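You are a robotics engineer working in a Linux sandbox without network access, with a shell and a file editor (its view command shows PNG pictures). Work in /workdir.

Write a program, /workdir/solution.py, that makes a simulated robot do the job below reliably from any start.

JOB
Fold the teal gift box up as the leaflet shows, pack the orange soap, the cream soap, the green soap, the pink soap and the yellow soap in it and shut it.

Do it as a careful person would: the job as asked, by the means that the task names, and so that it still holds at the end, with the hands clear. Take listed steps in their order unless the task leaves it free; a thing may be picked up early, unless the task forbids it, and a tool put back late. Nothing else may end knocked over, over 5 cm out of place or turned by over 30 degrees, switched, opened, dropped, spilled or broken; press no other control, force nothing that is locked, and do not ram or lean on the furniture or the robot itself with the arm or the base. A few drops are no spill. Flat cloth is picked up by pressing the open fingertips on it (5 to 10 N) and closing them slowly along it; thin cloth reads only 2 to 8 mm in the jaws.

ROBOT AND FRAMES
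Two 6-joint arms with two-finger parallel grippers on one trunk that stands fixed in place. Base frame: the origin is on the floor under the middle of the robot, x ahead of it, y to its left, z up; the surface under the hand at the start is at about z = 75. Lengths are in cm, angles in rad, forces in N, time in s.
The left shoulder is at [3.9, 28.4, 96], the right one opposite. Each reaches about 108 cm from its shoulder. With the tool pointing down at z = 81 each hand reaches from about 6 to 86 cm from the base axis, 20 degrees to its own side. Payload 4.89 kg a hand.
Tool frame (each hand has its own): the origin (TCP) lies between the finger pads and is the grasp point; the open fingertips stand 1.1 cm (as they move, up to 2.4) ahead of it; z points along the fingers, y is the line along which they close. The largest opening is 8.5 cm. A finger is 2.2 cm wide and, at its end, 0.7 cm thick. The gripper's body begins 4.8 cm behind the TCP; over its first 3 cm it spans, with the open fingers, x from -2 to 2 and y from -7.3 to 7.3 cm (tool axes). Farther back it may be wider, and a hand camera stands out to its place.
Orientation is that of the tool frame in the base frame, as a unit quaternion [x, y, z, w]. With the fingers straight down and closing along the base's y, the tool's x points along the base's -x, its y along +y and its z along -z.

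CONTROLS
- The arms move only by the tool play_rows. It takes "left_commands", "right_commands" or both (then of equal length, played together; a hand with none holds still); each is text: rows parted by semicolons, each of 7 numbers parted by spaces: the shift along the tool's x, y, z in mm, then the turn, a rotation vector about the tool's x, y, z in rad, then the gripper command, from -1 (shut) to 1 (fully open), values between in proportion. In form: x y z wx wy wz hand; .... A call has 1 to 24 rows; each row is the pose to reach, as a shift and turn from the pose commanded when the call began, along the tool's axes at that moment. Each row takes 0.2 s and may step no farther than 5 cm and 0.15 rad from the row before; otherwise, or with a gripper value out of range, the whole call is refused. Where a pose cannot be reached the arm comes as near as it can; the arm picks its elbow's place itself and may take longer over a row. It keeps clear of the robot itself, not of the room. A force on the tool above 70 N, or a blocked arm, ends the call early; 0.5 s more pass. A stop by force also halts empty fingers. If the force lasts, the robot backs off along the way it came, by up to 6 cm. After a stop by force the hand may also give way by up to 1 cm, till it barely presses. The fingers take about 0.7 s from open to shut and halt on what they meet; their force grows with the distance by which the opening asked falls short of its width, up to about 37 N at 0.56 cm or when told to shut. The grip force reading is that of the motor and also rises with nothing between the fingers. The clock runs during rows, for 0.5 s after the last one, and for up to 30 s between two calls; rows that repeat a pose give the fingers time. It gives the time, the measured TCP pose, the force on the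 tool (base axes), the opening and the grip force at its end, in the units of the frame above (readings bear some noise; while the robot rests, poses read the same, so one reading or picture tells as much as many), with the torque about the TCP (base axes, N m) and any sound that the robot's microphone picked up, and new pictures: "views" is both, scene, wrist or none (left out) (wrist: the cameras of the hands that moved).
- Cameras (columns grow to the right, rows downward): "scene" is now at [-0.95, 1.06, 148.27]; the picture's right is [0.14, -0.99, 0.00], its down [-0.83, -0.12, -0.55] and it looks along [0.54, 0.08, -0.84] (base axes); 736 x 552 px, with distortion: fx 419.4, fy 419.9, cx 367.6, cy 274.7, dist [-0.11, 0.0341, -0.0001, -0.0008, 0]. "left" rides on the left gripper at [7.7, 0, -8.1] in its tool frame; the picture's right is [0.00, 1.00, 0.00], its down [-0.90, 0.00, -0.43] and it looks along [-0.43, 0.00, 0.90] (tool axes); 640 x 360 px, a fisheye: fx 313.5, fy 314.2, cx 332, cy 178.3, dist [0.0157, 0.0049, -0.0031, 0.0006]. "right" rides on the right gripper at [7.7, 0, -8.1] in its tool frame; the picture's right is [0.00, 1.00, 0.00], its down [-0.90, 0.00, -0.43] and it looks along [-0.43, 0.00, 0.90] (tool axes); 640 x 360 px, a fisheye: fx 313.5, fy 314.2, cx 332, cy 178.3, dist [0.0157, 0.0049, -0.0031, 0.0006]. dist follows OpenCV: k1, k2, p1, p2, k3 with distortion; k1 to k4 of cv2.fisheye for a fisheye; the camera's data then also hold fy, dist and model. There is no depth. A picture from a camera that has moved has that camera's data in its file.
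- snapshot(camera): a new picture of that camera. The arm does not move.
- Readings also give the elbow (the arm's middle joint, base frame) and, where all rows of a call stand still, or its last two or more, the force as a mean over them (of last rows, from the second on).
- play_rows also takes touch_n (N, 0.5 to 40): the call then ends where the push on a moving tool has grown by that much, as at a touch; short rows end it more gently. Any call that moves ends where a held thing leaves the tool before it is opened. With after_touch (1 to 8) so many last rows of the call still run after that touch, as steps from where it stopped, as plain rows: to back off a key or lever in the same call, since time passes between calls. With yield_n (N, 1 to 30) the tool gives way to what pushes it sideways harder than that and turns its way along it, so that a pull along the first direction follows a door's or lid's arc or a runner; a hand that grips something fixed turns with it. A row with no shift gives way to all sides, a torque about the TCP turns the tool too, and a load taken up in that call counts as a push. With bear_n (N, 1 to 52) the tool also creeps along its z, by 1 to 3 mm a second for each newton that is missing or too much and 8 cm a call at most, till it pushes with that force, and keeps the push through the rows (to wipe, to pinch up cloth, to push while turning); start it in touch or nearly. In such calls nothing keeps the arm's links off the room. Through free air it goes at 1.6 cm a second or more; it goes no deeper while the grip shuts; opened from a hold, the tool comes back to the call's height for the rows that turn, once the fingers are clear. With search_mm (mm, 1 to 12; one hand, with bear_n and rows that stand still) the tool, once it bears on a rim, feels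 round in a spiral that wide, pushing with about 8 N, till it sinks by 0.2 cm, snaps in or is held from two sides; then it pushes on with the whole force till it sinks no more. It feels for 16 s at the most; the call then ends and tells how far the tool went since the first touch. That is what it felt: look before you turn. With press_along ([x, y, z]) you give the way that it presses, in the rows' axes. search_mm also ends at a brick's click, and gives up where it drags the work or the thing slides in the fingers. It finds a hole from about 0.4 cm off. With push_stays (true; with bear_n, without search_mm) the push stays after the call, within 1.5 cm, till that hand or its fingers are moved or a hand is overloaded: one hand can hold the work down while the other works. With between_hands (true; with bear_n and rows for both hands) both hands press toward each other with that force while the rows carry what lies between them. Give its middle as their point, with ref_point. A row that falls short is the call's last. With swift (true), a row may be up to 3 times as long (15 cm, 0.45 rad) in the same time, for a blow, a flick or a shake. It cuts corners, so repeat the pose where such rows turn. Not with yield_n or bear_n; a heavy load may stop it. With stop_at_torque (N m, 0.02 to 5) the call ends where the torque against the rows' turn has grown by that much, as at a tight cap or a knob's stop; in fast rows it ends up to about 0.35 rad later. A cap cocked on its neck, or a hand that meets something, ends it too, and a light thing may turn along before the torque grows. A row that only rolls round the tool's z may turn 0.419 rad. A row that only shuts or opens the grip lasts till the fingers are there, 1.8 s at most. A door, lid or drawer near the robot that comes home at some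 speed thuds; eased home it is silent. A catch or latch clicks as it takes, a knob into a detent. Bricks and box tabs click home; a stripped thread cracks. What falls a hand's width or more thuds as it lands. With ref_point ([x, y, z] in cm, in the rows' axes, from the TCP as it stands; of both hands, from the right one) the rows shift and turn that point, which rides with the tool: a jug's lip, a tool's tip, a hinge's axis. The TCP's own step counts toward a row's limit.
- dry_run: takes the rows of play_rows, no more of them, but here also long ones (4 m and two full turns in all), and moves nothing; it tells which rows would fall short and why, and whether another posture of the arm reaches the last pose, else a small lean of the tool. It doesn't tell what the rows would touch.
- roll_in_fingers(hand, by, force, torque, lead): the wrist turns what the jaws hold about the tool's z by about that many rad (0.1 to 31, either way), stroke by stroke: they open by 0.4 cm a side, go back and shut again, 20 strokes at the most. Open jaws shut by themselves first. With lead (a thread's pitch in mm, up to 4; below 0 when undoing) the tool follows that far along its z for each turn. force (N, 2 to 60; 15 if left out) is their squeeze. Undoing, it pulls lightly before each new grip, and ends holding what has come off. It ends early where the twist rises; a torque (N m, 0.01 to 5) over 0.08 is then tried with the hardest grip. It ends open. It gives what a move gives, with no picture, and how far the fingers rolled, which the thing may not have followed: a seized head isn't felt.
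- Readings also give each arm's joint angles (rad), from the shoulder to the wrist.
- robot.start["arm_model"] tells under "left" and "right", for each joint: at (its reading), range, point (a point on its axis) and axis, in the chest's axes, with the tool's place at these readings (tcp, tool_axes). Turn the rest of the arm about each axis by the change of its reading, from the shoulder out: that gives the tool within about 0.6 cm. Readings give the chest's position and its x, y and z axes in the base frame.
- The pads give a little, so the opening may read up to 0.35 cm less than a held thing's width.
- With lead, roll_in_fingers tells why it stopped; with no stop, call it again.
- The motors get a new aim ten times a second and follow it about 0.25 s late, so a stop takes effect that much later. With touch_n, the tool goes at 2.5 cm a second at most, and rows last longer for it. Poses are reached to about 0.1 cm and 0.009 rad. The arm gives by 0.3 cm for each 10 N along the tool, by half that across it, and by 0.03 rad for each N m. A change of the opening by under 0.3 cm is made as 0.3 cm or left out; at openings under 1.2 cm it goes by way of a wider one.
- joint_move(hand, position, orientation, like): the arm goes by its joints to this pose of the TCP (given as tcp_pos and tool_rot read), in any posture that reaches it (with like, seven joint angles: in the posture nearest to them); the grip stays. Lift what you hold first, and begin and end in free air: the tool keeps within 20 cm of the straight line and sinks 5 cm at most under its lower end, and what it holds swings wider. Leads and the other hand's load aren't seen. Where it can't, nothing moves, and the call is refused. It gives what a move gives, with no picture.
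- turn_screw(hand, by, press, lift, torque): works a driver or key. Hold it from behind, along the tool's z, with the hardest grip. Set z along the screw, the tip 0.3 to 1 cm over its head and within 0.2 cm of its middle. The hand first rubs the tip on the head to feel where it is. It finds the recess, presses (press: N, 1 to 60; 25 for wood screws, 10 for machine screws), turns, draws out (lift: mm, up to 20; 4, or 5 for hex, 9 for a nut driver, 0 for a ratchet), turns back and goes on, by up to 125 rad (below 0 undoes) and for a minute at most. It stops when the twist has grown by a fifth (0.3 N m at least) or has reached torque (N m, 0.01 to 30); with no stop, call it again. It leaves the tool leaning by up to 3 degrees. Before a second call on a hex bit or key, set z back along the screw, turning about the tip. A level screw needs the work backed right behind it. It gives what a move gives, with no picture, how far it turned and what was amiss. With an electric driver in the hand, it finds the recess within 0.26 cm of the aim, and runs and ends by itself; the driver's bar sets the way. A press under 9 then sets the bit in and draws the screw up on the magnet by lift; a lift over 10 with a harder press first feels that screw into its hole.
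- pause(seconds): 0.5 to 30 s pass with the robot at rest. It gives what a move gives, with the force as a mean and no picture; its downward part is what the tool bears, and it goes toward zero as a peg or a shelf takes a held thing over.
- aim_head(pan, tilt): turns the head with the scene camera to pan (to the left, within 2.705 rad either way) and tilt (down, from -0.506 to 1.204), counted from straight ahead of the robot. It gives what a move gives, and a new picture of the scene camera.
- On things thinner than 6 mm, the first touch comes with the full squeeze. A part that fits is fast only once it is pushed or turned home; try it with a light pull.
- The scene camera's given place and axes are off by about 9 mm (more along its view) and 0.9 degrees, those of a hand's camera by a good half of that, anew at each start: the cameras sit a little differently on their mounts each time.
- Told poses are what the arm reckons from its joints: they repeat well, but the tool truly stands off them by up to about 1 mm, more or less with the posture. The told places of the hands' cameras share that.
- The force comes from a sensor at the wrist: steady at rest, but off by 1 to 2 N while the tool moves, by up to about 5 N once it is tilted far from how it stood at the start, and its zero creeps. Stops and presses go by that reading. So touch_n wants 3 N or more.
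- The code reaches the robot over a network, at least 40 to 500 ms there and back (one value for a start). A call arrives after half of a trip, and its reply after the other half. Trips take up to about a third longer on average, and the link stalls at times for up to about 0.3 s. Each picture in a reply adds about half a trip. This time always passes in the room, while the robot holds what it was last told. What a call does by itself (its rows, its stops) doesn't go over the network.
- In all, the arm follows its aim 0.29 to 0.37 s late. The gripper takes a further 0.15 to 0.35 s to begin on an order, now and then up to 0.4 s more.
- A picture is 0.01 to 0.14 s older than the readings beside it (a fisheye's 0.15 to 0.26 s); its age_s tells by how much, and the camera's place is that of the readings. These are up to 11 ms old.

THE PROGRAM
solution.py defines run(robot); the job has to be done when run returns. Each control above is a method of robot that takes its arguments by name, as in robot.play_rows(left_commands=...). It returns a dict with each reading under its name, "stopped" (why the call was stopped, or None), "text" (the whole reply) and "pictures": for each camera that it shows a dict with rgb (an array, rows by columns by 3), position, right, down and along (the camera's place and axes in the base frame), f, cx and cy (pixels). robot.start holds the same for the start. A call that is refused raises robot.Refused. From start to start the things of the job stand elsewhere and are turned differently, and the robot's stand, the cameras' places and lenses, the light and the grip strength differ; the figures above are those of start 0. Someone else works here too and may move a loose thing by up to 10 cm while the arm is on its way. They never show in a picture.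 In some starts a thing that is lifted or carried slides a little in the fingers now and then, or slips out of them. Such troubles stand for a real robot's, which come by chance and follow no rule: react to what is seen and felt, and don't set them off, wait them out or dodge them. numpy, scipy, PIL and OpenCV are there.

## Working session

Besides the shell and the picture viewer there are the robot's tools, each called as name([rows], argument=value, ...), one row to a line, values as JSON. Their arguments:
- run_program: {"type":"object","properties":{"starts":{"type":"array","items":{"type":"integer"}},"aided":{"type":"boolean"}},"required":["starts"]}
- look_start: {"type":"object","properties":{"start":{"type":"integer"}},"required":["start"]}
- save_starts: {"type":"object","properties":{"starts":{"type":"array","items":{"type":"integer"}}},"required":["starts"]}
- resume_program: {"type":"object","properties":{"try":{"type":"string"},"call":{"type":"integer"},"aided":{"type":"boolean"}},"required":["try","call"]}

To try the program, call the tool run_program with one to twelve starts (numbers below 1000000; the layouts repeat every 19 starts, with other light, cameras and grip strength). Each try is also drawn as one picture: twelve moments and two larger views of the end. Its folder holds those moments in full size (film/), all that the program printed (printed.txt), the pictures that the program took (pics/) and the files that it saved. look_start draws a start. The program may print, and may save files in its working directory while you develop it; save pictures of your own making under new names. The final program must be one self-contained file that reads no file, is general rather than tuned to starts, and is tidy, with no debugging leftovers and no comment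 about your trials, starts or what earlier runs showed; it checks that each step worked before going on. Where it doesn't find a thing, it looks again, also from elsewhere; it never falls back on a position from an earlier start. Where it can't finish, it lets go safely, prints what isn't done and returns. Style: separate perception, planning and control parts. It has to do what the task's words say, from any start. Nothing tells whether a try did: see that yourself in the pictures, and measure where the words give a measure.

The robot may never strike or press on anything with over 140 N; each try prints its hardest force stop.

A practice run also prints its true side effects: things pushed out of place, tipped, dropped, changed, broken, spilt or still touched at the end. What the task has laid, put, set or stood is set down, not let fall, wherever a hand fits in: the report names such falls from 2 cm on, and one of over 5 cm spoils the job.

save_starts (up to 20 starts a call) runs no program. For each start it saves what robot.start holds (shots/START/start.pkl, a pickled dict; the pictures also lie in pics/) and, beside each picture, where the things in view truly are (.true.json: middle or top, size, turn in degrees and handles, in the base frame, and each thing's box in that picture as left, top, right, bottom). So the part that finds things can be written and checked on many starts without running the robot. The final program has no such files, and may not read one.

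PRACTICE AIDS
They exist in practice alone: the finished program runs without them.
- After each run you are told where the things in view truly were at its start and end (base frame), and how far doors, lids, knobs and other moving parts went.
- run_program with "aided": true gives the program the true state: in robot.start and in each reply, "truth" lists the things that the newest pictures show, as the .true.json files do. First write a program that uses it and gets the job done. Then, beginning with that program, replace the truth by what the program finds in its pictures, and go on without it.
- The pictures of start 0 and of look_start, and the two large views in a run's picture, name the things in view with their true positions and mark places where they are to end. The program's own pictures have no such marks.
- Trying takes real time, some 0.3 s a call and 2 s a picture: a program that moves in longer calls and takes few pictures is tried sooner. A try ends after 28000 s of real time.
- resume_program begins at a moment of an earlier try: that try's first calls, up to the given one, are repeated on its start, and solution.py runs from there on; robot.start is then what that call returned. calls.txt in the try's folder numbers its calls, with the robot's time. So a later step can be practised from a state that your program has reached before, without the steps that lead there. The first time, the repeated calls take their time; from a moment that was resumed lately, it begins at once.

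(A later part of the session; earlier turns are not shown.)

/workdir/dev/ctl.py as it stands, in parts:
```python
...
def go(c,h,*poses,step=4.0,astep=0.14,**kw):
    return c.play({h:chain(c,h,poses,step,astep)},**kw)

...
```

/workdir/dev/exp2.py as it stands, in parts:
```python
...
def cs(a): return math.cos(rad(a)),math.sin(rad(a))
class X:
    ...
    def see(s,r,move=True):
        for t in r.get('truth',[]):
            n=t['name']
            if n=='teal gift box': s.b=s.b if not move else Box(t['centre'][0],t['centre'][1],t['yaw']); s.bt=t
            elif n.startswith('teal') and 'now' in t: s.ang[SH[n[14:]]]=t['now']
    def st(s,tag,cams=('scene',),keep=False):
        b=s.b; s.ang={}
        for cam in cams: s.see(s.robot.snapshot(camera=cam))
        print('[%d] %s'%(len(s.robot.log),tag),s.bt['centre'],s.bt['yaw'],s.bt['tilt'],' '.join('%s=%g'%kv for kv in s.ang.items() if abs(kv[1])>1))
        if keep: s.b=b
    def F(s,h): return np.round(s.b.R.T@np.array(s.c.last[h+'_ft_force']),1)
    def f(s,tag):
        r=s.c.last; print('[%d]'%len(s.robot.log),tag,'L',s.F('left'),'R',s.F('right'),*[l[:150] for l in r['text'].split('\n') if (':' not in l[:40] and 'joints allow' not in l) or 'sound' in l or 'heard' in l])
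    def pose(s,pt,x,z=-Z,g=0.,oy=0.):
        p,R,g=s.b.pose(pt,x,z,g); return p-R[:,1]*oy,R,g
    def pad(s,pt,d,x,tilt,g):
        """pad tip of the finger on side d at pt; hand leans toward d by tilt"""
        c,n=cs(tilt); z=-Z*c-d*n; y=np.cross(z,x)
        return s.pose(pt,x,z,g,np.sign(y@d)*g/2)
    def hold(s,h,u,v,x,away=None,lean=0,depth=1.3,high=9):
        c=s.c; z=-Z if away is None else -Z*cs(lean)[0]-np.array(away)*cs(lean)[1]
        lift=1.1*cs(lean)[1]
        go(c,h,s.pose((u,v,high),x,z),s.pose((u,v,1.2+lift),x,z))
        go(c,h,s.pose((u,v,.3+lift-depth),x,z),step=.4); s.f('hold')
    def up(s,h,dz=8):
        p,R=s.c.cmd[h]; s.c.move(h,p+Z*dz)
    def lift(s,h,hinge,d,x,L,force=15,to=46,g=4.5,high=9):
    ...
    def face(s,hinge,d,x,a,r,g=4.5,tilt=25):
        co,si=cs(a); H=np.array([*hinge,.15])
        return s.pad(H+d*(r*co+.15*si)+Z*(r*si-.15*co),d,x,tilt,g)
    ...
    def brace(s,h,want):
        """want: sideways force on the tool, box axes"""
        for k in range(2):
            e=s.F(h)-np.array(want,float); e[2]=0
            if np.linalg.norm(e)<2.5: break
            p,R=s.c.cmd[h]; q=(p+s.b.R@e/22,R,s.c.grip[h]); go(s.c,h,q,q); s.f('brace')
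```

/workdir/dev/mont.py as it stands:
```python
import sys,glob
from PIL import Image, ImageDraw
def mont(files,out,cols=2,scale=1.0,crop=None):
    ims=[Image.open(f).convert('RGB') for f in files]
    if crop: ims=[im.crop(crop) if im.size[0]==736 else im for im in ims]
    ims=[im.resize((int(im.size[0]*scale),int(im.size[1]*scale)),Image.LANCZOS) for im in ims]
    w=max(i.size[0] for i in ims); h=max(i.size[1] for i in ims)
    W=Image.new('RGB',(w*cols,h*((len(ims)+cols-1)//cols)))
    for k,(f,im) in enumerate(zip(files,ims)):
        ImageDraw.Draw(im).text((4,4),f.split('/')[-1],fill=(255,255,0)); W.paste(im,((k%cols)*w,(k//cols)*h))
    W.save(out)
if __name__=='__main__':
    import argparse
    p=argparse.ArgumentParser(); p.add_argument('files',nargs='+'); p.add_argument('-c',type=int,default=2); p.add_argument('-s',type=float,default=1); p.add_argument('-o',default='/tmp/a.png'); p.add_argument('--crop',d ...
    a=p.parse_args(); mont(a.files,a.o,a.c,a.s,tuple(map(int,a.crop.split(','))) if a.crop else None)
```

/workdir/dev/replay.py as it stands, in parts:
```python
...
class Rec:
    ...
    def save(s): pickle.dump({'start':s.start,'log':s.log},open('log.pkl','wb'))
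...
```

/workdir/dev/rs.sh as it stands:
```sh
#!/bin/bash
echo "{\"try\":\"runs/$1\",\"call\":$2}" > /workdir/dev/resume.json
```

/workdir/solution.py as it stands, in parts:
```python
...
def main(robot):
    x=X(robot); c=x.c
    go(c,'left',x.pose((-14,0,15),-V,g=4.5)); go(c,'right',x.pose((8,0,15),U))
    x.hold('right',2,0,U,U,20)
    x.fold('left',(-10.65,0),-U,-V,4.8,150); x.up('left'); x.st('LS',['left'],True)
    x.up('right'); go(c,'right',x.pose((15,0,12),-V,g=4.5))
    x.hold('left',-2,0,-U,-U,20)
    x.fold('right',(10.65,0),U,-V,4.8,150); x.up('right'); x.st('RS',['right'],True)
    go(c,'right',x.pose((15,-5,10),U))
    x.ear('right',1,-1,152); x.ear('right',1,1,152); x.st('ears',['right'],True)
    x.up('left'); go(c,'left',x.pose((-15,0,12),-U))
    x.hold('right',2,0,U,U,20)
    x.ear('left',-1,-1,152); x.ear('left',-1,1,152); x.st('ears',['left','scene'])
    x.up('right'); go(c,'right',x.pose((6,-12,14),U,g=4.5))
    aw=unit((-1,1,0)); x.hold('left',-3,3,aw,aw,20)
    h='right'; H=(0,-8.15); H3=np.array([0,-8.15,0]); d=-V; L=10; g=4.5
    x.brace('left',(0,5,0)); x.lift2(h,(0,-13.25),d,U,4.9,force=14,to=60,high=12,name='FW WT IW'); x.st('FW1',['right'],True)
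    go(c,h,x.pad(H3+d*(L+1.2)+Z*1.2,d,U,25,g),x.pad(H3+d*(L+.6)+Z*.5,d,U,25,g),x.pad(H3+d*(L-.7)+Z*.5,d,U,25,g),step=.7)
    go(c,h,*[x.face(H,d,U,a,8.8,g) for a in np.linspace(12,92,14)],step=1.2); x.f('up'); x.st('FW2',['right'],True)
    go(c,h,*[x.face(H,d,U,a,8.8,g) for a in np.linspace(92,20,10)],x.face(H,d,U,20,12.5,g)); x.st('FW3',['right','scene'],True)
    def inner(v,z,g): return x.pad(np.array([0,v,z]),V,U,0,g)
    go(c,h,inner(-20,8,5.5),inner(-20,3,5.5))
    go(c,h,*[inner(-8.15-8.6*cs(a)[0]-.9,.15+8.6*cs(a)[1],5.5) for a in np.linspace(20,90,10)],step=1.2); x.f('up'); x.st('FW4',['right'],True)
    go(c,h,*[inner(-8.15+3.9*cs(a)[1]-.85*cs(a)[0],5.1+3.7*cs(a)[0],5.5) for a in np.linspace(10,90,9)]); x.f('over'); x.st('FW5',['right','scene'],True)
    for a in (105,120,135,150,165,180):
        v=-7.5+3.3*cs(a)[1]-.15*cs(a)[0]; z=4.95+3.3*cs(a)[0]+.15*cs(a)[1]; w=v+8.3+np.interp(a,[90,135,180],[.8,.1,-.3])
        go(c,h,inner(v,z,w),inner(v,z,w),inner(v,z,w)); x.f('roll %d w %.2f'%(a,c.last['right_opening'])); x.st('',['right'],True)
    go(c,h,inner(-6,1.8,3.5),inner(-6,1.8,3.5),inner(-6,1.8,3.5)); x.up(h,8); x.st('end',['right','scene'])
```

resume_program(try="runs/021_start4", call=55, aided=true)

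```text
start 4: the program ran to its end; ended at 177 s after 52 calls; force stops 0; side effects: soap box is still touched; picture: runs/023_start4/film.png
truly, at the start (base frame, cm): teal gift box middle [47.3, 5.0, 75.1], turned -92.0 degrees; orange soap middle [43.2, -36.1, 76.8], turned 4.0 degrees; teal gift box inside top [47.4, 4.9, 75.3], turned -92.0 degrees; cream soap middle [53.1, -32.0, 76.8], turned -3.0 degrees; green soap middle [43.1, -28.1, 76.8], turned -1.0 degrees; pink soap middle [53.0, -24.0, 76.8], turned 6.0 degrees; yellow soap middle [43.0, -20.1, 76.8], turned 2.0 degrees; clothes peg jaw middle [63.3, -57.9, 86.0], turned to -0.0 degrees (shut 0.0, open 18.0); clothes peg middle [59.9, -57.9, 86.0], turned -92.0 degrees; clothes peg jaw middle [58.9, -57.9, 86.0], turned to -0.0 degrees (shut 0.0, open 18.0); clothes peg middle [64.4, -57.9, 86.0], turned -91.0 degrees; clothes peg jaw middle [67.2, -57.8, 86.0], turned to -0.0 degrees (shut 0.0, open 18.0); clothes peg middle [56.1, -57.9, 86.0], turned -89.0 degrees; clothes peg middle [68.2, -57.7, 86.0], turned -89.0 degrees; clothes peg jaw middle [55.0, -57.9, 86.0], turned to -0.0 degrees (shut 0.0, open 18.0); clothes peg middle [59.3, -66.5, 86.0], turned -93.0 degrees
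truly, at the end (base frame, cm): teal gift box middle [47.4, 4.9, 75.1], turned -92.0 degrees; orange soap middle [43.2, -36.1, 76.8], turned 4.0 degrees; teal gift box inside top [47.6, 4.9, 75.3], turned -92.0 degrees; cream soap middle [53.1, -32.0, 76.8], turned -3.0 degrees; green soap middle [43.1, -28.1, 76.8], turned -1.0 degrees; pink soap middle [53.0, -24.0, 76.8], turned 6.0 degrees; yellow soap middle [43.0, -20.1, 76.8], turned 2.0 degrees; teal gift box inner wall middle [36.8, 5.4, 81.9], turned to 26.2 degrees (shut 90.0, open 0.0); teal gift box left back ear middle [56.3, 13.5, 78.2], turned to 75.1 degrees (shut 90.0, open 0.0); teal gift box back wall middle [58.0, 4.5, 75.2], turned to 0.1 degrees (shut 90.0, open 0.0); teal gift box wall top middle [36.3, 5.4, 79.3], turned to 25.4 degrees (shut 90.0, open 0.0); teal gift box left side middle [47.9, 16.3, 77.5], turned to 72.2 degrees (shut 90.0, open 0.0); teal gift box front wall middle [37.8, 5.3, 77.1], turned to 53.1 degrees (shut 90.0, open 0.0); teal gift box right front ear middle [38.5, -3.4, 78.3], turned to 75.9 degrees (shut 90.0, open 0.0); teal gift box left front ear middle [39.2, 14.0, 78.3], turned to 74.7 degrees (shut 90.0, open 0.0); teal gift box right back ear middle [55.6, -4.3, 78.2], turned to 74.3 degrees (shut 90.0, open 0.0)
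truly, parts that move: clothes peg jaw turns from 0 (shut) to 18 (open) degrees: -0 at the start, -0 to -0 on the way, -0 at the end; clothes peg jaw turns from 0 (shut) to 18 (open) degrees: -0 at the start, -0 to -0 on the way, -0 at the end; clothes peg jaw turns from 0 (shut) to 18 (open) degrees: -0 at the start, -0 to -0 on the way, -0 at the end; clothes peg jaw turns from 0 (shut) to 18 (open) degrees: -0 at the start, -0 to -0 on the way, -0 at the end; teal gift box left back ear turns from 90 (shut) to 0 (open) degrees: 75.2 at the start, 75.1 to 75.2 on the way, 75.1 at the end; teal gift box right side turns from 90 (shut) to 0 (open) degrees: 70.4 at the start, 67.7 to 73.5 on the way, 73.3 at the end; teal gift box right front ear turns from 90 (shut) to 0 (open) degrees: 75.8 at the start, 75.8 to 121.4 on the way, 75.9 at the end; teal gift box right back ear turns from 90 (shut) to 0 (open) degrees: 74.4 at the start, 74.3 to 74.4 on the way, 74.3 at the end
: 2.3, 'IW': 2.2} [47.4, 5.0, 75.1]
a 14.0 N 14.4 T 2.8 push 0.64 {'FW': 1.1, 'WT': 5.1, 'IW': 5.0} [47.5, 5.0, 75.1]
a 21.0 N 14.6 T 4.0 push 0.63 {'FW': 2.1, 'WT': 7.2, 'IW': 7.0} [47.5, 5.0, 75.1]
a 28.1 N 13.9 T 4.7 push 0.60 {'FW': 2.8, 'WT': 9.6, 'IW': 9.4} [47.5, 5.0, 75.1]
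a 35.1 N 14.4 T 5.8 push 0.61 {'FW': 2.8, 'WT': 13.1, 'IW': 12.8} [47.5, 5.0, 75.1]
a 42.1 N 13.8 T 6.2 push 0.59 {'FW': 1.9, 'WT': 18.6, 'IW': 15.2} [47.5, 5.0, 75.1]
a 49.1 N 12.7 T 5.7 push 0.60 {'FW': -0.0, 'WT': 28.1, 'IW': 16.7} [47.5, 5.0, 75.1]
a 56.1 N 15.1 T 6.7 push 0.65 {'FW': -0.0, 'WT': 33.0, 'IW': 17.8} [47.5, 5.0, 75.1]
a 63.1 N 14.3 T 6.4 push 0.61 {'FW': -0.0, 'WT': 38.4, 'IW': 19.0} [47.5, 5.0, 75.1]
[79] FW1 [47.5, 5.0, 75.1] -92.0 0 IW=6 WT=16.1 LB=75.2 LS=69.9 RF=75.8 LF=73.9 RB=74.4
[81] up L [-2.5  5.1 33.2] R [-1.4 -2.7  0.6]
[82] FW2 [47.5, 5.0, 75.1] -92.0 0 IW=11.9 WT=29.1 LB=75.2 LS=67.6 FW=71.5 RF=81.6 LF=81.4 RB=74.4
[85] FW3 [47.5, 4.9, 75.1] -92.0 0 IW=5.2 LB=75.2 WT=14.4 LS=67.6 FW=27.3 LF=73.9 RB=74.4 RF=75.8 RS=68.4
[87] up L [-2.6  4.4 33.4] R [-1.1 -2.5  0. ]
[88] FW4 [47.4, 4.9, 75.1] -92.0 0 IW=9.7 WT=24.4 LB=75.2 LS=67.1 FW=76.1 RF=83.5 LF=83.4 RB=74.4 RS=67.7
[89] over L [-2.4  4.6 32.7] R [-1.2  1.8  7.9]
[91] FW5 [47.4, 4.9, 75.1] -92.0 0 IW=16.8 WT=47.1 FW=96.1 LB=75.2 LS=73.2 RF=119.3 LF=119.4 RB=74.4 RS=73.3
[92] roll 105 w 4.96 L [-2.4  4.4 33. ] R [-0.9  0.4  5.8]
[93]  [47.4, 4.9, 75.1] -92.0 0 IW=15.5 WT=46.2 FW=95.5 LB=75.2 LS=73.9 RF=115.6 LF=115.7 RB=74.4
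[94] roll 120 w 4.52 L [-2.2  4.3 32.9] R [ 1.6 -1.5  6.4]
[95]  [47.4, 4.9, 75.1] -92.0 0 WT=44.8 IW=14.6 FW=95.5 LB=75.2 LS=74.3 RF=113.5 LF=113.5 RB=74.4
[96] roll 135 w 4.28 L [-2.7  4.7 32.7] R [ 2.6 -3.8 16.2]
[97]  [47.4, 4.9, 75.1] -92.0 0 WT=47.2 IW=19.4 FW=91.3 LB=75.2 LS=74.6 RF=109 LF=109 RB=74.4
[98] roll 150 w 4.36 L [-2.7  4.6 32.5] R [ 3.4 -2.4 22.8]
[99]  [47.4, 4.9, 75.1] -92.0 0 WT=47.7 IW=23.7 FW=89.2 LB=75.2 LS=74.9 RF=107.3 LF=107.4 RB=74.4
[100] roll 165 w 4.52 L [-2.6  4.4 32.8] R [ 0.6  1.7 20. ]
[101]  [47.4, 4.9, 75.1] -92.0 0 WT=47.5 IW=31.8 FW=85.9 LB=75.2 LS=75.7 RF=104.8 LF=104.8 RB=74.4
[102] roll 180 w 4.52 L [-2.6  4.5 32.6] R [ 2.3  0.5 20.4]
[103]  [47.4, 4.9, 75.1] -92.0 0 WT=43.4 IW=41.7 FW=82 LB=75.2 LS=75.9 LF=100.1 RF=100 RB=74.4
STOPPED stopped in row 2 (right hand): the held thing left the tool; the commanded pose is now the measured 
[107] end [47.4, 4.9, 75.1] -92.0 0 IW=26.2 LB=75.1 WT=25.4 LS=72.2 FW=53.1 RF=75.9 LF=74.7 RB=74.3
```

```bash
cd /workdir; ls runs/023_start4/pics/*.png | tail -16 | tr '\n' ' '; python dev/mont.py $(ls runs/023_start4/pics/*_right.png | tail -9 | sed -n '1p;2p;4p;9p') -c 2 -s 1.1
```

```text
runs/023_start4/pics/099_right.png runs/023_start4/pics/102_right.png runs/023_start4/pics/105_right.png runs/023_start4/pics/108_right.png runs/023_start4/pics/109_scene.png runs/023_start4/pics/112_right.png runs/023_start4/pics/115_right.png runs/023_start4/pics/116_scene.png runs/023_start4/pics/118_right.png runs/023_start4/pics/120_right.png runs/023_start4/pics/122_right.png runs/023_start4/pics/124_right.png runs/023_start4/pics/127_right.png runs/023_start4/pics/129_right.png runs/023_start4/pics/133_right.png runs/023_start4/pics/134_scene.png 
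```

View /tmp/a.png

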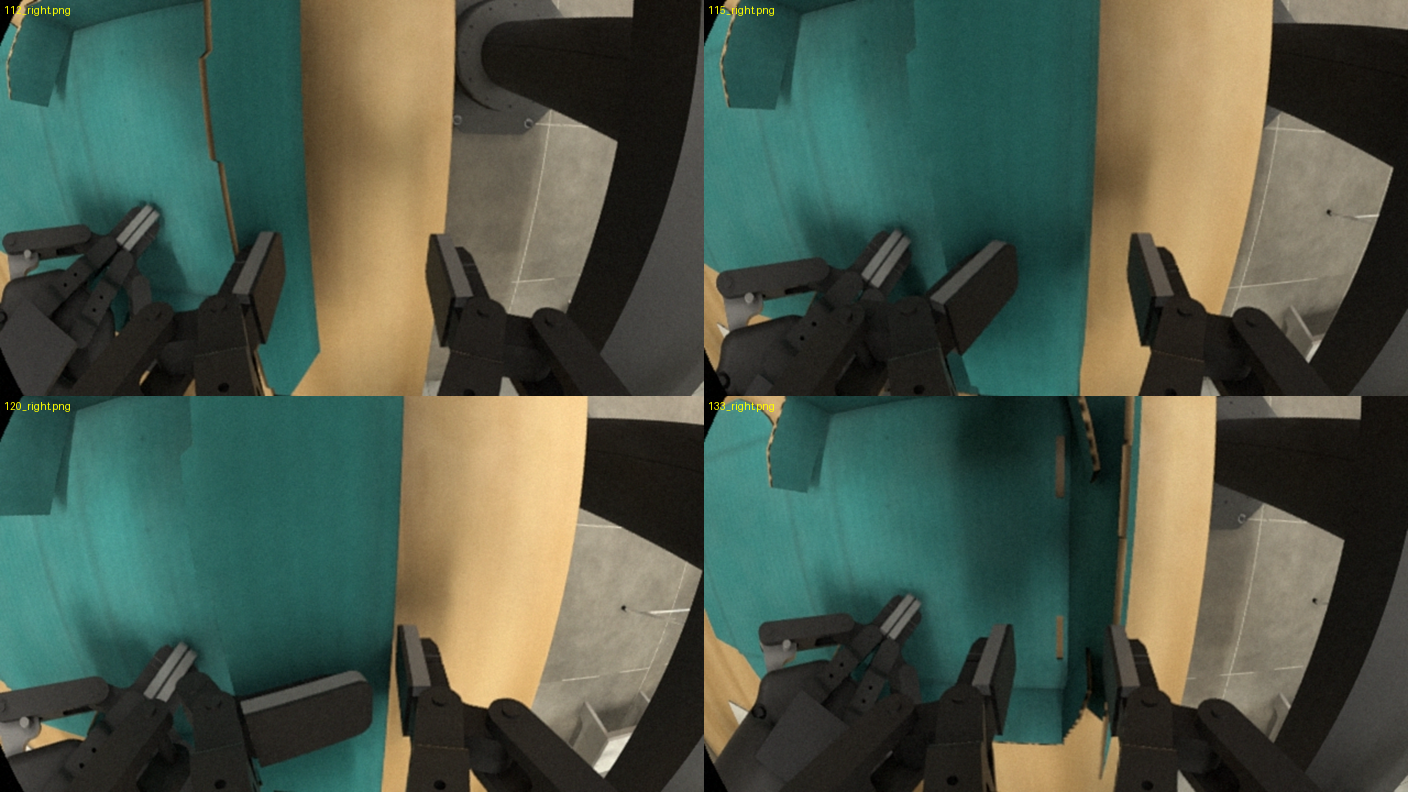

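```bash
cd /workdir; python - <<'E'
s=open('solution.py').read()
i=s.index("    go(c,h,x.pad(H3+d*(L+1.2)")
s=s[:i]+'''    def back(v,z,lean): # inner back corner of shut fingers
        p,R,g=x.pad(np.array([0,v,z]),d,U,lean,0.); return p+x.b.R@(d*cs(lean)[0]-Z*cs(lean)[1])*.72,R,g
    def inner(v,z,g,lean=0): return x.pad(np.array([0,v,z]),V,U,-lean,g)
    go(c,h,back(-21,4,25),back(-21,3,25),back(-21,3,25),back(-20,.9,25),back(-17.3,.9,25),step=.7)
    go(c,h,*[back(-8.15-8.9*cs(a)[0]-.15,.15+8.9*cs(a)[1],25) for a in np.linspace(8,88,12)],step=1.2); x.f('up'); x.st('FW2',['right'],True)
    def over(a,r): return -8.0+r*cs(a)[1]-.3*cs(a)[0],5.0+r*cs(a)[0]+.3*cs(a)[1]
    go(c,h,*[back(*over(a,4.3),np.interp(a,[0,75],[25,11])) for a in np.linspace(10,75,8)]); x.f('over'); x.st('FW3',['right'],True)
    rows=[]
    for w in np.linspace(.6,4.8,8): rows+=[inner(*over(75,3.7),w,11)]*2
    go(c,h,*rows); x.f('open'); x.st('FW4',['right'],True)
    for a in (90,105,120,135,150,165,180):
        v=-7.5+3.3*cs(a)[1]-.15*cs(a)[0]; z=4.95+3.3*cs(a)[0]+.15*cs(a)[1]; w=v+8.3+np.interp(a,[90,135,180],[.4,0,-.3]); ln=np.interp(a,[90,150],[11,0])
        go(c,h,*[inner(v,z,w,ln)]*4); x.f('roll %d w %.2f'%(a,c.last['right_opening'])); x.st('',['right'],True)
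    go(c,h,*[inner(-6.5,1.8,3.)]*4); x.up(h,8); x.st('end',['right','scene'])
'''
open('solution.py','w').write(s)
E
dev/rs.sh 023_start4 79
```

```text
(no output)
```

resume_program(try="runs/023_start4", call=79, aided=true)

```text
start 4: the program ran to its end; ended at 170 s after 25 calls; force stops 0; side effects: soap box is still touched; picture: runs/024_start4/film.png
truly, at the start (base frame, cm): teal gift box middle [47.3, 5.0, 75.1], turned -92.0 degrees; orange soap middle [43.2, -36.1, 76.8], turned 4.0 degrees; teal gift box inside top [47.4, 4.9, 75.3], turned -92.0 degrees; cream soap middle [53.1, -32.0, 76.8], turned -3.0 degrees; green soap middle [43.1, -28.1, 76.8], turned -1.0 degrees; pink soap middle [53.0, -24.0, 76.8], turned 6.0 degrees; yellow soap middle [43.0, -20.1, 76.8], turned 2.0 degrees; clothes peg jaw middle [63.3, -57.9, 86.0], turned to -0.0 degrees (shut 0.0, open 18.0); clothes peg middle [59.9, -57.9, 86.0], turned -92.0 degrees; clothes peg jaw middle [58.9, -57.9, 86.0], turned to -0.0 degrees (shut 0.0, open 18.0); clothes peg middle [64.4, -57.9, 86.0], turned -91.0 degrees; clothes peg jaw middle [67.2, -57.8, 86.0], turned to -0.0 degrees (shut 0.0, open 18.0); clothes peg middle [56.1, -57.9, 86.0], turned -89.0 degrees; clothes peg middle [68.2, -57.7, 86.0], turned -89.0 degrees; clothes peg jaw middle [55.0, -57.9, 86.0], turned to -0.0 degrees (shut 0.0, open 18.0); clothes peg middle [59.3, -66.5, 86.0], turned -93.0 degrees
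truly, at the end (base frame, cm): teal gift box middle [47.4, 4.9, 75.1], turned -92.0 degrees; orange soap middle [43.2, -36.1, 76.8], turned 4.0 degrees; teal gift box inside top [47.6, 4.9, 75.3], turned -92.0 degrees; cream soap middle [53.1, -32.0, 76.8], turned -3.0 degrees; green soap middle [43.1, -28.1, 76.8], turned -1.0 degrees; pink soap middle [53.0, -24.0, 76.8], turned 6.0 degrees; yellow soap middle [43.0, -20.1, 76.8], turned 2.0 degrees; teal gift box left back ear middle [56.3, 13.6, 78.3], turned to 75.2 degrees (shut 90.0, open 0.0); teal gift box back wall middle [58.0, 4.5, 75.1], turned to 0.0 degrees (shut 90.0, open 0.0); teal gift box left side middle [47.9, 16.4, 77.4], turned to 69.9 degrees (shut 90.0, open 0.0); teal gift box front wall middle [36.8, 5.4, 75.3], turned to 3.0 degrees (shut 90.0, open 0.0); teal gift box right front ear middle [38.5, -3.5, 78.4], turned to 75.8 degrees (shut 90.0, open 0.0); teal gift box left front ear middle [39.2, 14.1, 78.4], turned to 73.9 degrees (shut 90.0, open 0.0); teal gift box wall top middle [34.1, 5.5, 75.5], turned to 14.6 degrees (shut 90.0, open 0.0); teal gift box inner wall middle [31.6, 5.6, 76.5], turned to 4.4 degrees (shut 90.0, open 0.0); teal gift box right back ear middle [55.6, -4.4, 78.3], turned to 74.4 degrees (shut 90.0, open 0.0)
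truly, parts that move: clothes peg jaw turns from 0 (shut) to 18 (open) degrees: -0 at the start, -0 to -0 on the way, -0 at the end; clothes peg jaw turns from 0 (shut) to 18 (open) degrees: -0 at the start, -0 to -0 on the way, -0 at the end; clothes peg jaw turns from 0 (shut) to 18 (open) degrees: -0 at the start, -0 to -0 on the way, -0 at the end; clothes peg jaw turns from 0 (shut) to 18 (open) degrees: -0 at the start, -0 to -0 on the way, -0 at the end; teal gift box left back ear turns from 90 (shut) to 0 (open) degrees: 75.2 at the start, 75.2 to 75.2 on the way, 75.2 at the end; teal gift box right side turns from 90 (shut) to 0 (open) degrees: 70.4 at the start, 70.4 to 70.4 on the way, 70.4 at the end; teal gift box right front ear turns from 90 (shut) to 0 (open) degrees: 75.8 at the start, 75.8 to 75.8 on the way, 75.8 at the end; teal gift box right back ear turns from 90 (shut) to 0 (open) degrees: 74.4 at the start, 74.4 to 74.4 on the way, 74.4 at the end
==== resumed after call 79
[79] FW1 [47.5, 5.0, 75.1] -92.0 0 IW=6 WT=16.1 LB=75.2 LS=69.9 RF=75.8 LF=73.9 RB=74.4
[81] up L [-2.7  5.  33.2] R [-1.  -0.3  0. ]
[82] FW2 [47.5, 5.0, 75.1] -92.0 0 LB=75.2 LS=69.9 FW=3 WT=14.6 IW=4.4 RF=75.8 LF=73.9 RB=74.4
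[83] over L [-2.7  4.9 33.4] R [-0.5 -0.3  0.3]
[84] FW3 [47.5, 4.9, 75.1] -92.0 0 LB=75.2 LS=69.9 FW=3 RF=75.8 LF=73.9 WT=14.6 IW=4.4 RB=74.4
[85] open L [-2.3  4.6 32.9] R [-0.5  0.3  0.2]
[86] FW4 [47.5, 4.9, 75.1] -92.0 0 LB=75.2 FW=3 LS=69.9 WT=14.6 RF=75.8 LF=73.9 IW=4.4 RB=74.4
[87] roll 90 w 4.52 L [-2.4  4.5 33. ] R [-0.3 -0.3  0. ]
[88]  [47.4, 4.9, 75.1] -92.0 0 LB=75.2 FW=3 LS=69.9 WT=14.6 RF=75.8 LF=73.9 IW=4.4 RB=74.4
[89] roll 105 w 4.20 L [-2.3  4.2 33.1] R [-0.8 -0.5  0.3]
[90]  [47.4, 4.9, 75.1] -92.0 0 FW=3 LB=75.2 LS=69.9 WT=14.6 RF=75.8 LF=73.9 IW=4.4 RB=74.4
[91] roll 120 w 3.92 L [-2.3  4.2 33.3] R [-0.4 -0.3  0.2]
[92]  [47.4, 4.9, 75.1] -92.0 0 FW=3 LB=75.2 WT=14.6 LS=69.9 RF=75.8 LF=73.9 IW=4.4 RB=74.4
[93] roll 135 w 3.20 L [-2.5  4.4 33.2] R [-0.2 -0.1  0.3]
[94]  [47.4, 4.9, 75.1] -92.0 0 FW=3 LB=75.2 WT=14.6 LS=69.9 RF=75.8 LF=73.9 IW=4.4 RB=74.4
[95] roll 150 w 2.52 L [-2.1  3.9 33.3] R [-0.3 -0.6  0.1]
[96]  [47.4, 4.9, 75.1] -92.0 0 FW=3 LB=75.2 WT=14.6 LS=69.9 RF=75.8 LF=73.9 IW=4.4 RS=70.4
[97] roll 165 w 1.60 L [-2.2  3.9 33.3] R [-0.2 -0.   0.4]
[98]  [47.4, 4.9, 75.1] -92.0 0 FW=3 WT=14.6 LB=75.2 LS=69.9 RF=75.8 IW=4.4 LF=73.9 RB=74.4
[99] roll 180 w 0.64 L [-2.2  3.7 33.3] R [-0.   0.2  0.4]
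[100]  [47.4, 4.9, 75.1] -92.0 0 FW=3 WT=14.6 LB=75.2 IW=4.4 LS=69.9 RF=75.8 LF=73.9 RB=74.4
[104] end [47.4, 4.9, 75.1] -92.0 0 LB=75.2 LS=69.9 FW=3 RF=75.8 LF=73.9 WT=14.6 IW=4.4 RB=74.4
```

```bash
cd /workdir; python - <<'E'
s=open('solution.py').read()
s=s.replace("back(-17.3,.9,25),step=.7)","back(-16.3,.9,25),step=.7)").replace("back(-8.15-8.9*cs(a)[0]-.15,.15+8.9*cs(a)[1],25) for a in np.linspace(8,88,12)","back(-8.15-7.6*cs(a)[0]-.15,.15+7.6*cs(a)[1],25) for a in np.linspace(8,88,12)")
s=s.replace("back(*over(a,4.3),np.interp","back(*over(a,np.interp(a,[0,50],[2.9,4.0])),np.interp").replace("over(75,3.7)","over(75,3.5)")
open('solution.py','w').write(s)
E
dev/rs.sh 023_start4 79
```

```text
(no output)
```

resume_program(try="runs/023_start4", call=79, aided=true)

```text
start 4: the program ran to its end; ended at 172 s after 25 calls; force stops 3, the hardest at 80 N; side effects: soap box is still touched; picture: runs/025_start4/film.png
truly, at the start (base frame, cm): teal gift box middle [47.3, 5.0, 75.1], turned -92.0 degrees; orange soap middle [43.2, -36.1, 76.8], turned 4.0 degrees; teal gift box inside top [47.4, 4.9, 75.3], turned -92.0 degrees; cream soap middle [53.1, -32.0, 76.8], turned -3.0 degrees; green soap middle [43.1, -28.1, 76.8], turned -1.0 degrees; pink soap middle [53.0, -24.0, 76.8], turned 6.0 degrees; yellow soap middle [43.0, -20.1, 76.8], turned 2.0 degrees; clothes peg jaw middle [63.3, -57.9, 86.0], turned to -0.0 degrees (shut 0.0, open 18.0); clothes peg middle [59.9, -57.9, 86.0], turned -92.0 degrees; clothes peg jaw middle [58.9, -57.9, 86.0], turned to -0.0 degrees (shut 0.0, open 18.0); clothes peg middle [64.4, -57.9, 86.0], turned -91.0 degrees; clothes peg jaw middle [67.2, -57.8, 86.0], turned to -0.0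 degrees (shut 0.0, open 18.0); clothes peg middle [56.1, -57.9, 86.0], turned -89.0 degrees; clothes peg middle [68.2, -57.7, 86.0], turned -89.0 degrees; clothes peg jaw middle [55.0, -57.9, 86.0], turned to -0.0 degrees (shut 0.0, open 18.0); clothes peg middle [59.3, -66.5, 86.0], turned -93.0 degrees
truly, at the end (base frame, cm): teal gift box middle [49.2, 4.9, 75.2], turned -92.0 degrees; orange soap middle [43.2, -36.1, 76.8], turned 4.0 degrees; teal gift box inside top [49.3, 4.9, 75.3], turned -92.0 degrees; cream soap middle [53.1, -32.0, 76.8], turned -3.0 degrees; green soap middle [43.1, -28.1, 76.8], turned -1.0 degrees; pink soap middle [53.0, -24.0, 76.8], turned 6.0 degrees; yellow soap middle [43.0, -20.1, 76.8], turned 2.0 degrees; teal gift box inner wall middle [39.6, 5.4, 82.2], turned to 3.7 degrees (shut 90.0, open 0.0); teal gift box left side middle [49.6, 16.3, 77.5], turned to 72.2 degrees (shut 90.0, open 0.0); teal gift box left back ear middle [58.0, 13.5, 78.2], turned to 74.9 degrees (shut 90.0, open 0.0); teal gift box back wall middle [59.7, 4.5, 75.2], turned to 0.0 degrees (shut 90.0, open 0.0); teal gift box wall top middle [38.7, 5.4, 79.6], turned to 46.7 degrees (shut 90.0, open 0.0); teal gift box left front ear middle [41.7, 13.9, 78.3], turned to 89.1 degrees (shut 90.0, open 0.0); teal gift box front wall middle [39.8, 5.3, 77.2], turned to 59.5 degrees (shut 90.0, open 0.0); teal gift box right back ear middle [57.3, -4.3, 78.2], turned to 74.1 degrees (shut 90.0, open 0.0); teal gift box right front ear middle [40.9, -3.3, 78.3], turned to 89.1 degrees (shut 90.0, open 0.0)
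truly, parts that move: clothes peg jaw turns from 0 (shut) to 18 (open) degrees: -0 at the start, -0 to -0 on the way, -0 at the end; clothes peg jaw turns from 0 (shut) to 18 (open) degrees: -0 at the start, -0 to -0 on the way, -0 at the end; clothes peg jaw turns from 0 (shut) to 18 (open) degrees: -0 at the start, -0 to -0 on the way, -0 at the end; clothes peg jaw turns from 0 (shut) to 18 (open) degrees: -0 at the start, -0 to -0 on the way, -0 at the end; teal gift box inner wall turns from 90 (shut) to 0 (open) degrees: 6 at the start, 3.7 to 16.2 on the way, 3.7 at the end; teal gift box wall top turns from 90 (shut) to 0 (open) degrees: 16.1 at the start, 16.1 to 77.5 on the way, 46.7 at the end; teal gift box left back ear turns from 90 (shut) to 0 (open) degrees: 75.2 at the start, 74.9 to 75.2 on the way, 74.9 at the end; teal gift box front wall turns from 90 (shut) to 0 (open) degrees: -0 at the start, -0 to 103.5 on the way, 59.5 at the end
==== resumed after call 79
[79] FW1 [47.5, 5.0, 75.1] -92.0 0 IW=6 WT=16.1 LB=75.2 LS=69.9 RF=75.8 LF=73.9 RB=74.4
[81] up L [-2.3  9.7 30.8] R [-0.7 -2.8  1.9]
[82] FW2 [48.1, 5.0, 75.1] -92.0 0 IW=12.6 WT=30.7 FW=64.8 LB=75 LS=67.9 RF=78.8 LF=78.3 RB=74.2
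[83] over L [-1.9  9.6 30.1] R [-2.1 -1.2  8.7]
[84] FW3 [48.0, 5.0, 75.1] -92.0 0 IW=15.3 WT=36.7 FW=97.5 LB=75 LS=69.8 RF=116 LF=116 RB=74.2 RS=69.8
[85] open L [-2.3  8.6 31. ] R [ 1.  -0.5  5.9]
[86] FW4 [48.0, 5.0, 75.1] -92.0 0 WT=36.1 IW=14.2 FW=100.9 LB=75 LS=65.4 RF=125.8 LF=124.2 RB=74.2 RS=66.5
[87] roll 90 w 4.60 L [-2.1  8.5 31. ] R [-0.5 -0.9 12.8]
[88]  [48.0, 5.0, 75.1] -92.0 0 WT=44.8 IW=16.1 FW=103.5 LB=75 LS=68.2 LF=138.5 RF=138.5 RB=74.2 RS=68.2
[89] roll 105 w 4.52 L [-2.5  8.5 30.7] R [ 4.9  1.7 24.9]
[90]  [48.0, 5.0, 75.1] -92.0 0 WT=49.4 IW=16.2 FW=103.5 LB=75 LS=70.4 LF=143.6 RF=143.6 RB=74.2 RS=70.3
[91] roll 120 w 4.16 L [-2.6  8.7 30.7] R [ 7.2  5.4 38.6]
[92]  [48.0, 5.0, 75.1] -92.0 0 WT=51.8 IW=16.2 FW=103.2 LB=75 LS=71.6 LF=146 RF=146 RB=74.2 RS=71.6
[93] roll 135 w 3.60 L [-3.1  8.8 30.5] R [11.8  5.6 52.6]
[94]  [48.0, 5.0, 75.1] -92.0 0 WT=55.1 IW=15.8 FW=102.6 LB=75 LS=73.2 LF=149.1 RF=149.1 RB=74.2 RS=73.2
[95] roll 150 w 2.92 L [-3.3  8.5 30.6] R [11.1 15.5 62.9]
[96]  [48.0, 5.0, 75.1] -92.0 0 WT=59.4 IW=14.3 FW=101.6 LB=75 LS=74.8 LF=151.6 RF=151.7 RB=74.2 RS=74.8
STOPPED stopped in row 3 (right hand): the force on the tool passed its limit at 75 N (the readings are from
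[97] roll 165 w 1.92 L [-1.3 -0.7  3.1] R [ 0.1 -1.   5.4]
[98]  [48.1, 5.0, 75.1] -92.0 0 WT=59.3 IW=13 FW=99.9 LB=75 LS=74.7 LF=143.4 RF=143.4 RB=74.2 RS=74.8
STOPPED stopped in row 4 (right hand): the force on the tool passed its limit at 80 N (the readings are from
[99] roll 180 w 0.60 L [-0.1 -1.3  5.2] R [ 1.4 -1.1  6.1]
[100]  [48.1, 5.1, 75.1] -92.0 0 WT=77.2 IW=4.6 FW=93 LB=75 LS=82.9 LF=132.5 RF=132.5 RB=74.2
STOPPED stopped in row 3 (right hand): the force on the tool passed its limit at 70 N (the readings are from
[104] end [49.2, 4.9, 75.1] -92.0 0 IW=3.7 LS=72.2 LB=74.9 WT=46.7 LF=89.1 FW=59.5 RB=74.1 RF=89.1
```

```bash
cd /workdir; cp solution.py dev/seq2.py; cat >> dev/exp2.py <<'E'
    def face2(s,hinge,d,x,a,r,g):
        return s.face(hinge,d,x,a,r,g,np.interp(a,[90,150],[25,0]))
E
cat > solution.py <<'E'
import sys; sys.path.insert(0,'/workdir/dev')
from exp2 import *
from replay import Rec
def run(robot):
    robot=Rec(robot)
    try: main(robot)
    except SystemExit: pass
    finally: robot.save()
def main(robot):
    x=X(robot); c=x.c
    go(c,'left',x.pose((-8,0,18),-U)); go(c,'right',x.pose((14,0,15),-V,g=4.5))
    x.hold('left',-3,0,-U,-U,20); x.brace('left',(-5,0,0))
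    h='right'; hinge=(10.65,0); d=U; X_=-V; L=4.8; g=3.2
    x.lift(h,hinge,d,X_,L); r=L-.9; H=np.array([*hinge,0])
    go(c,h,x.pad(H+d*(L+1.2)+Z*1.2,d,X_,25,g),x.pad(H+d*(L+.6)+Z*.4,d,X_,25,g),x.pad(H+d*(L-.7)+Z*.4,d,X_,25,g),step=.7)
    a0=20
    for top in (120,140,155,170,180,190):
        go(c,h,*[x.face2(hinge,d,X_,a,r,g) for a in np.linspace(a0,top,14)],step=1); F=x.F(h); w=c.last['right_opening']
        x.see(robot.snapshot(camera=h),False); A=dict(x.ang)
        go(c,h,*[x.face2(hinge,d,X_,a,r,g) for a in np.linspace(top,top-100,8)]); a0=top-100
        x.see(robot.snapshot(camera=h),False)
        print(top,F,w,A.get('RS'),A.get('RF'),A.get('RB'),'->',x.ang.get('RS'),x.ang.get('RF'),x.ang.get('RB'),x.bt['centre'])
E
rm dev/resume.json
```

```text
(no output)
```

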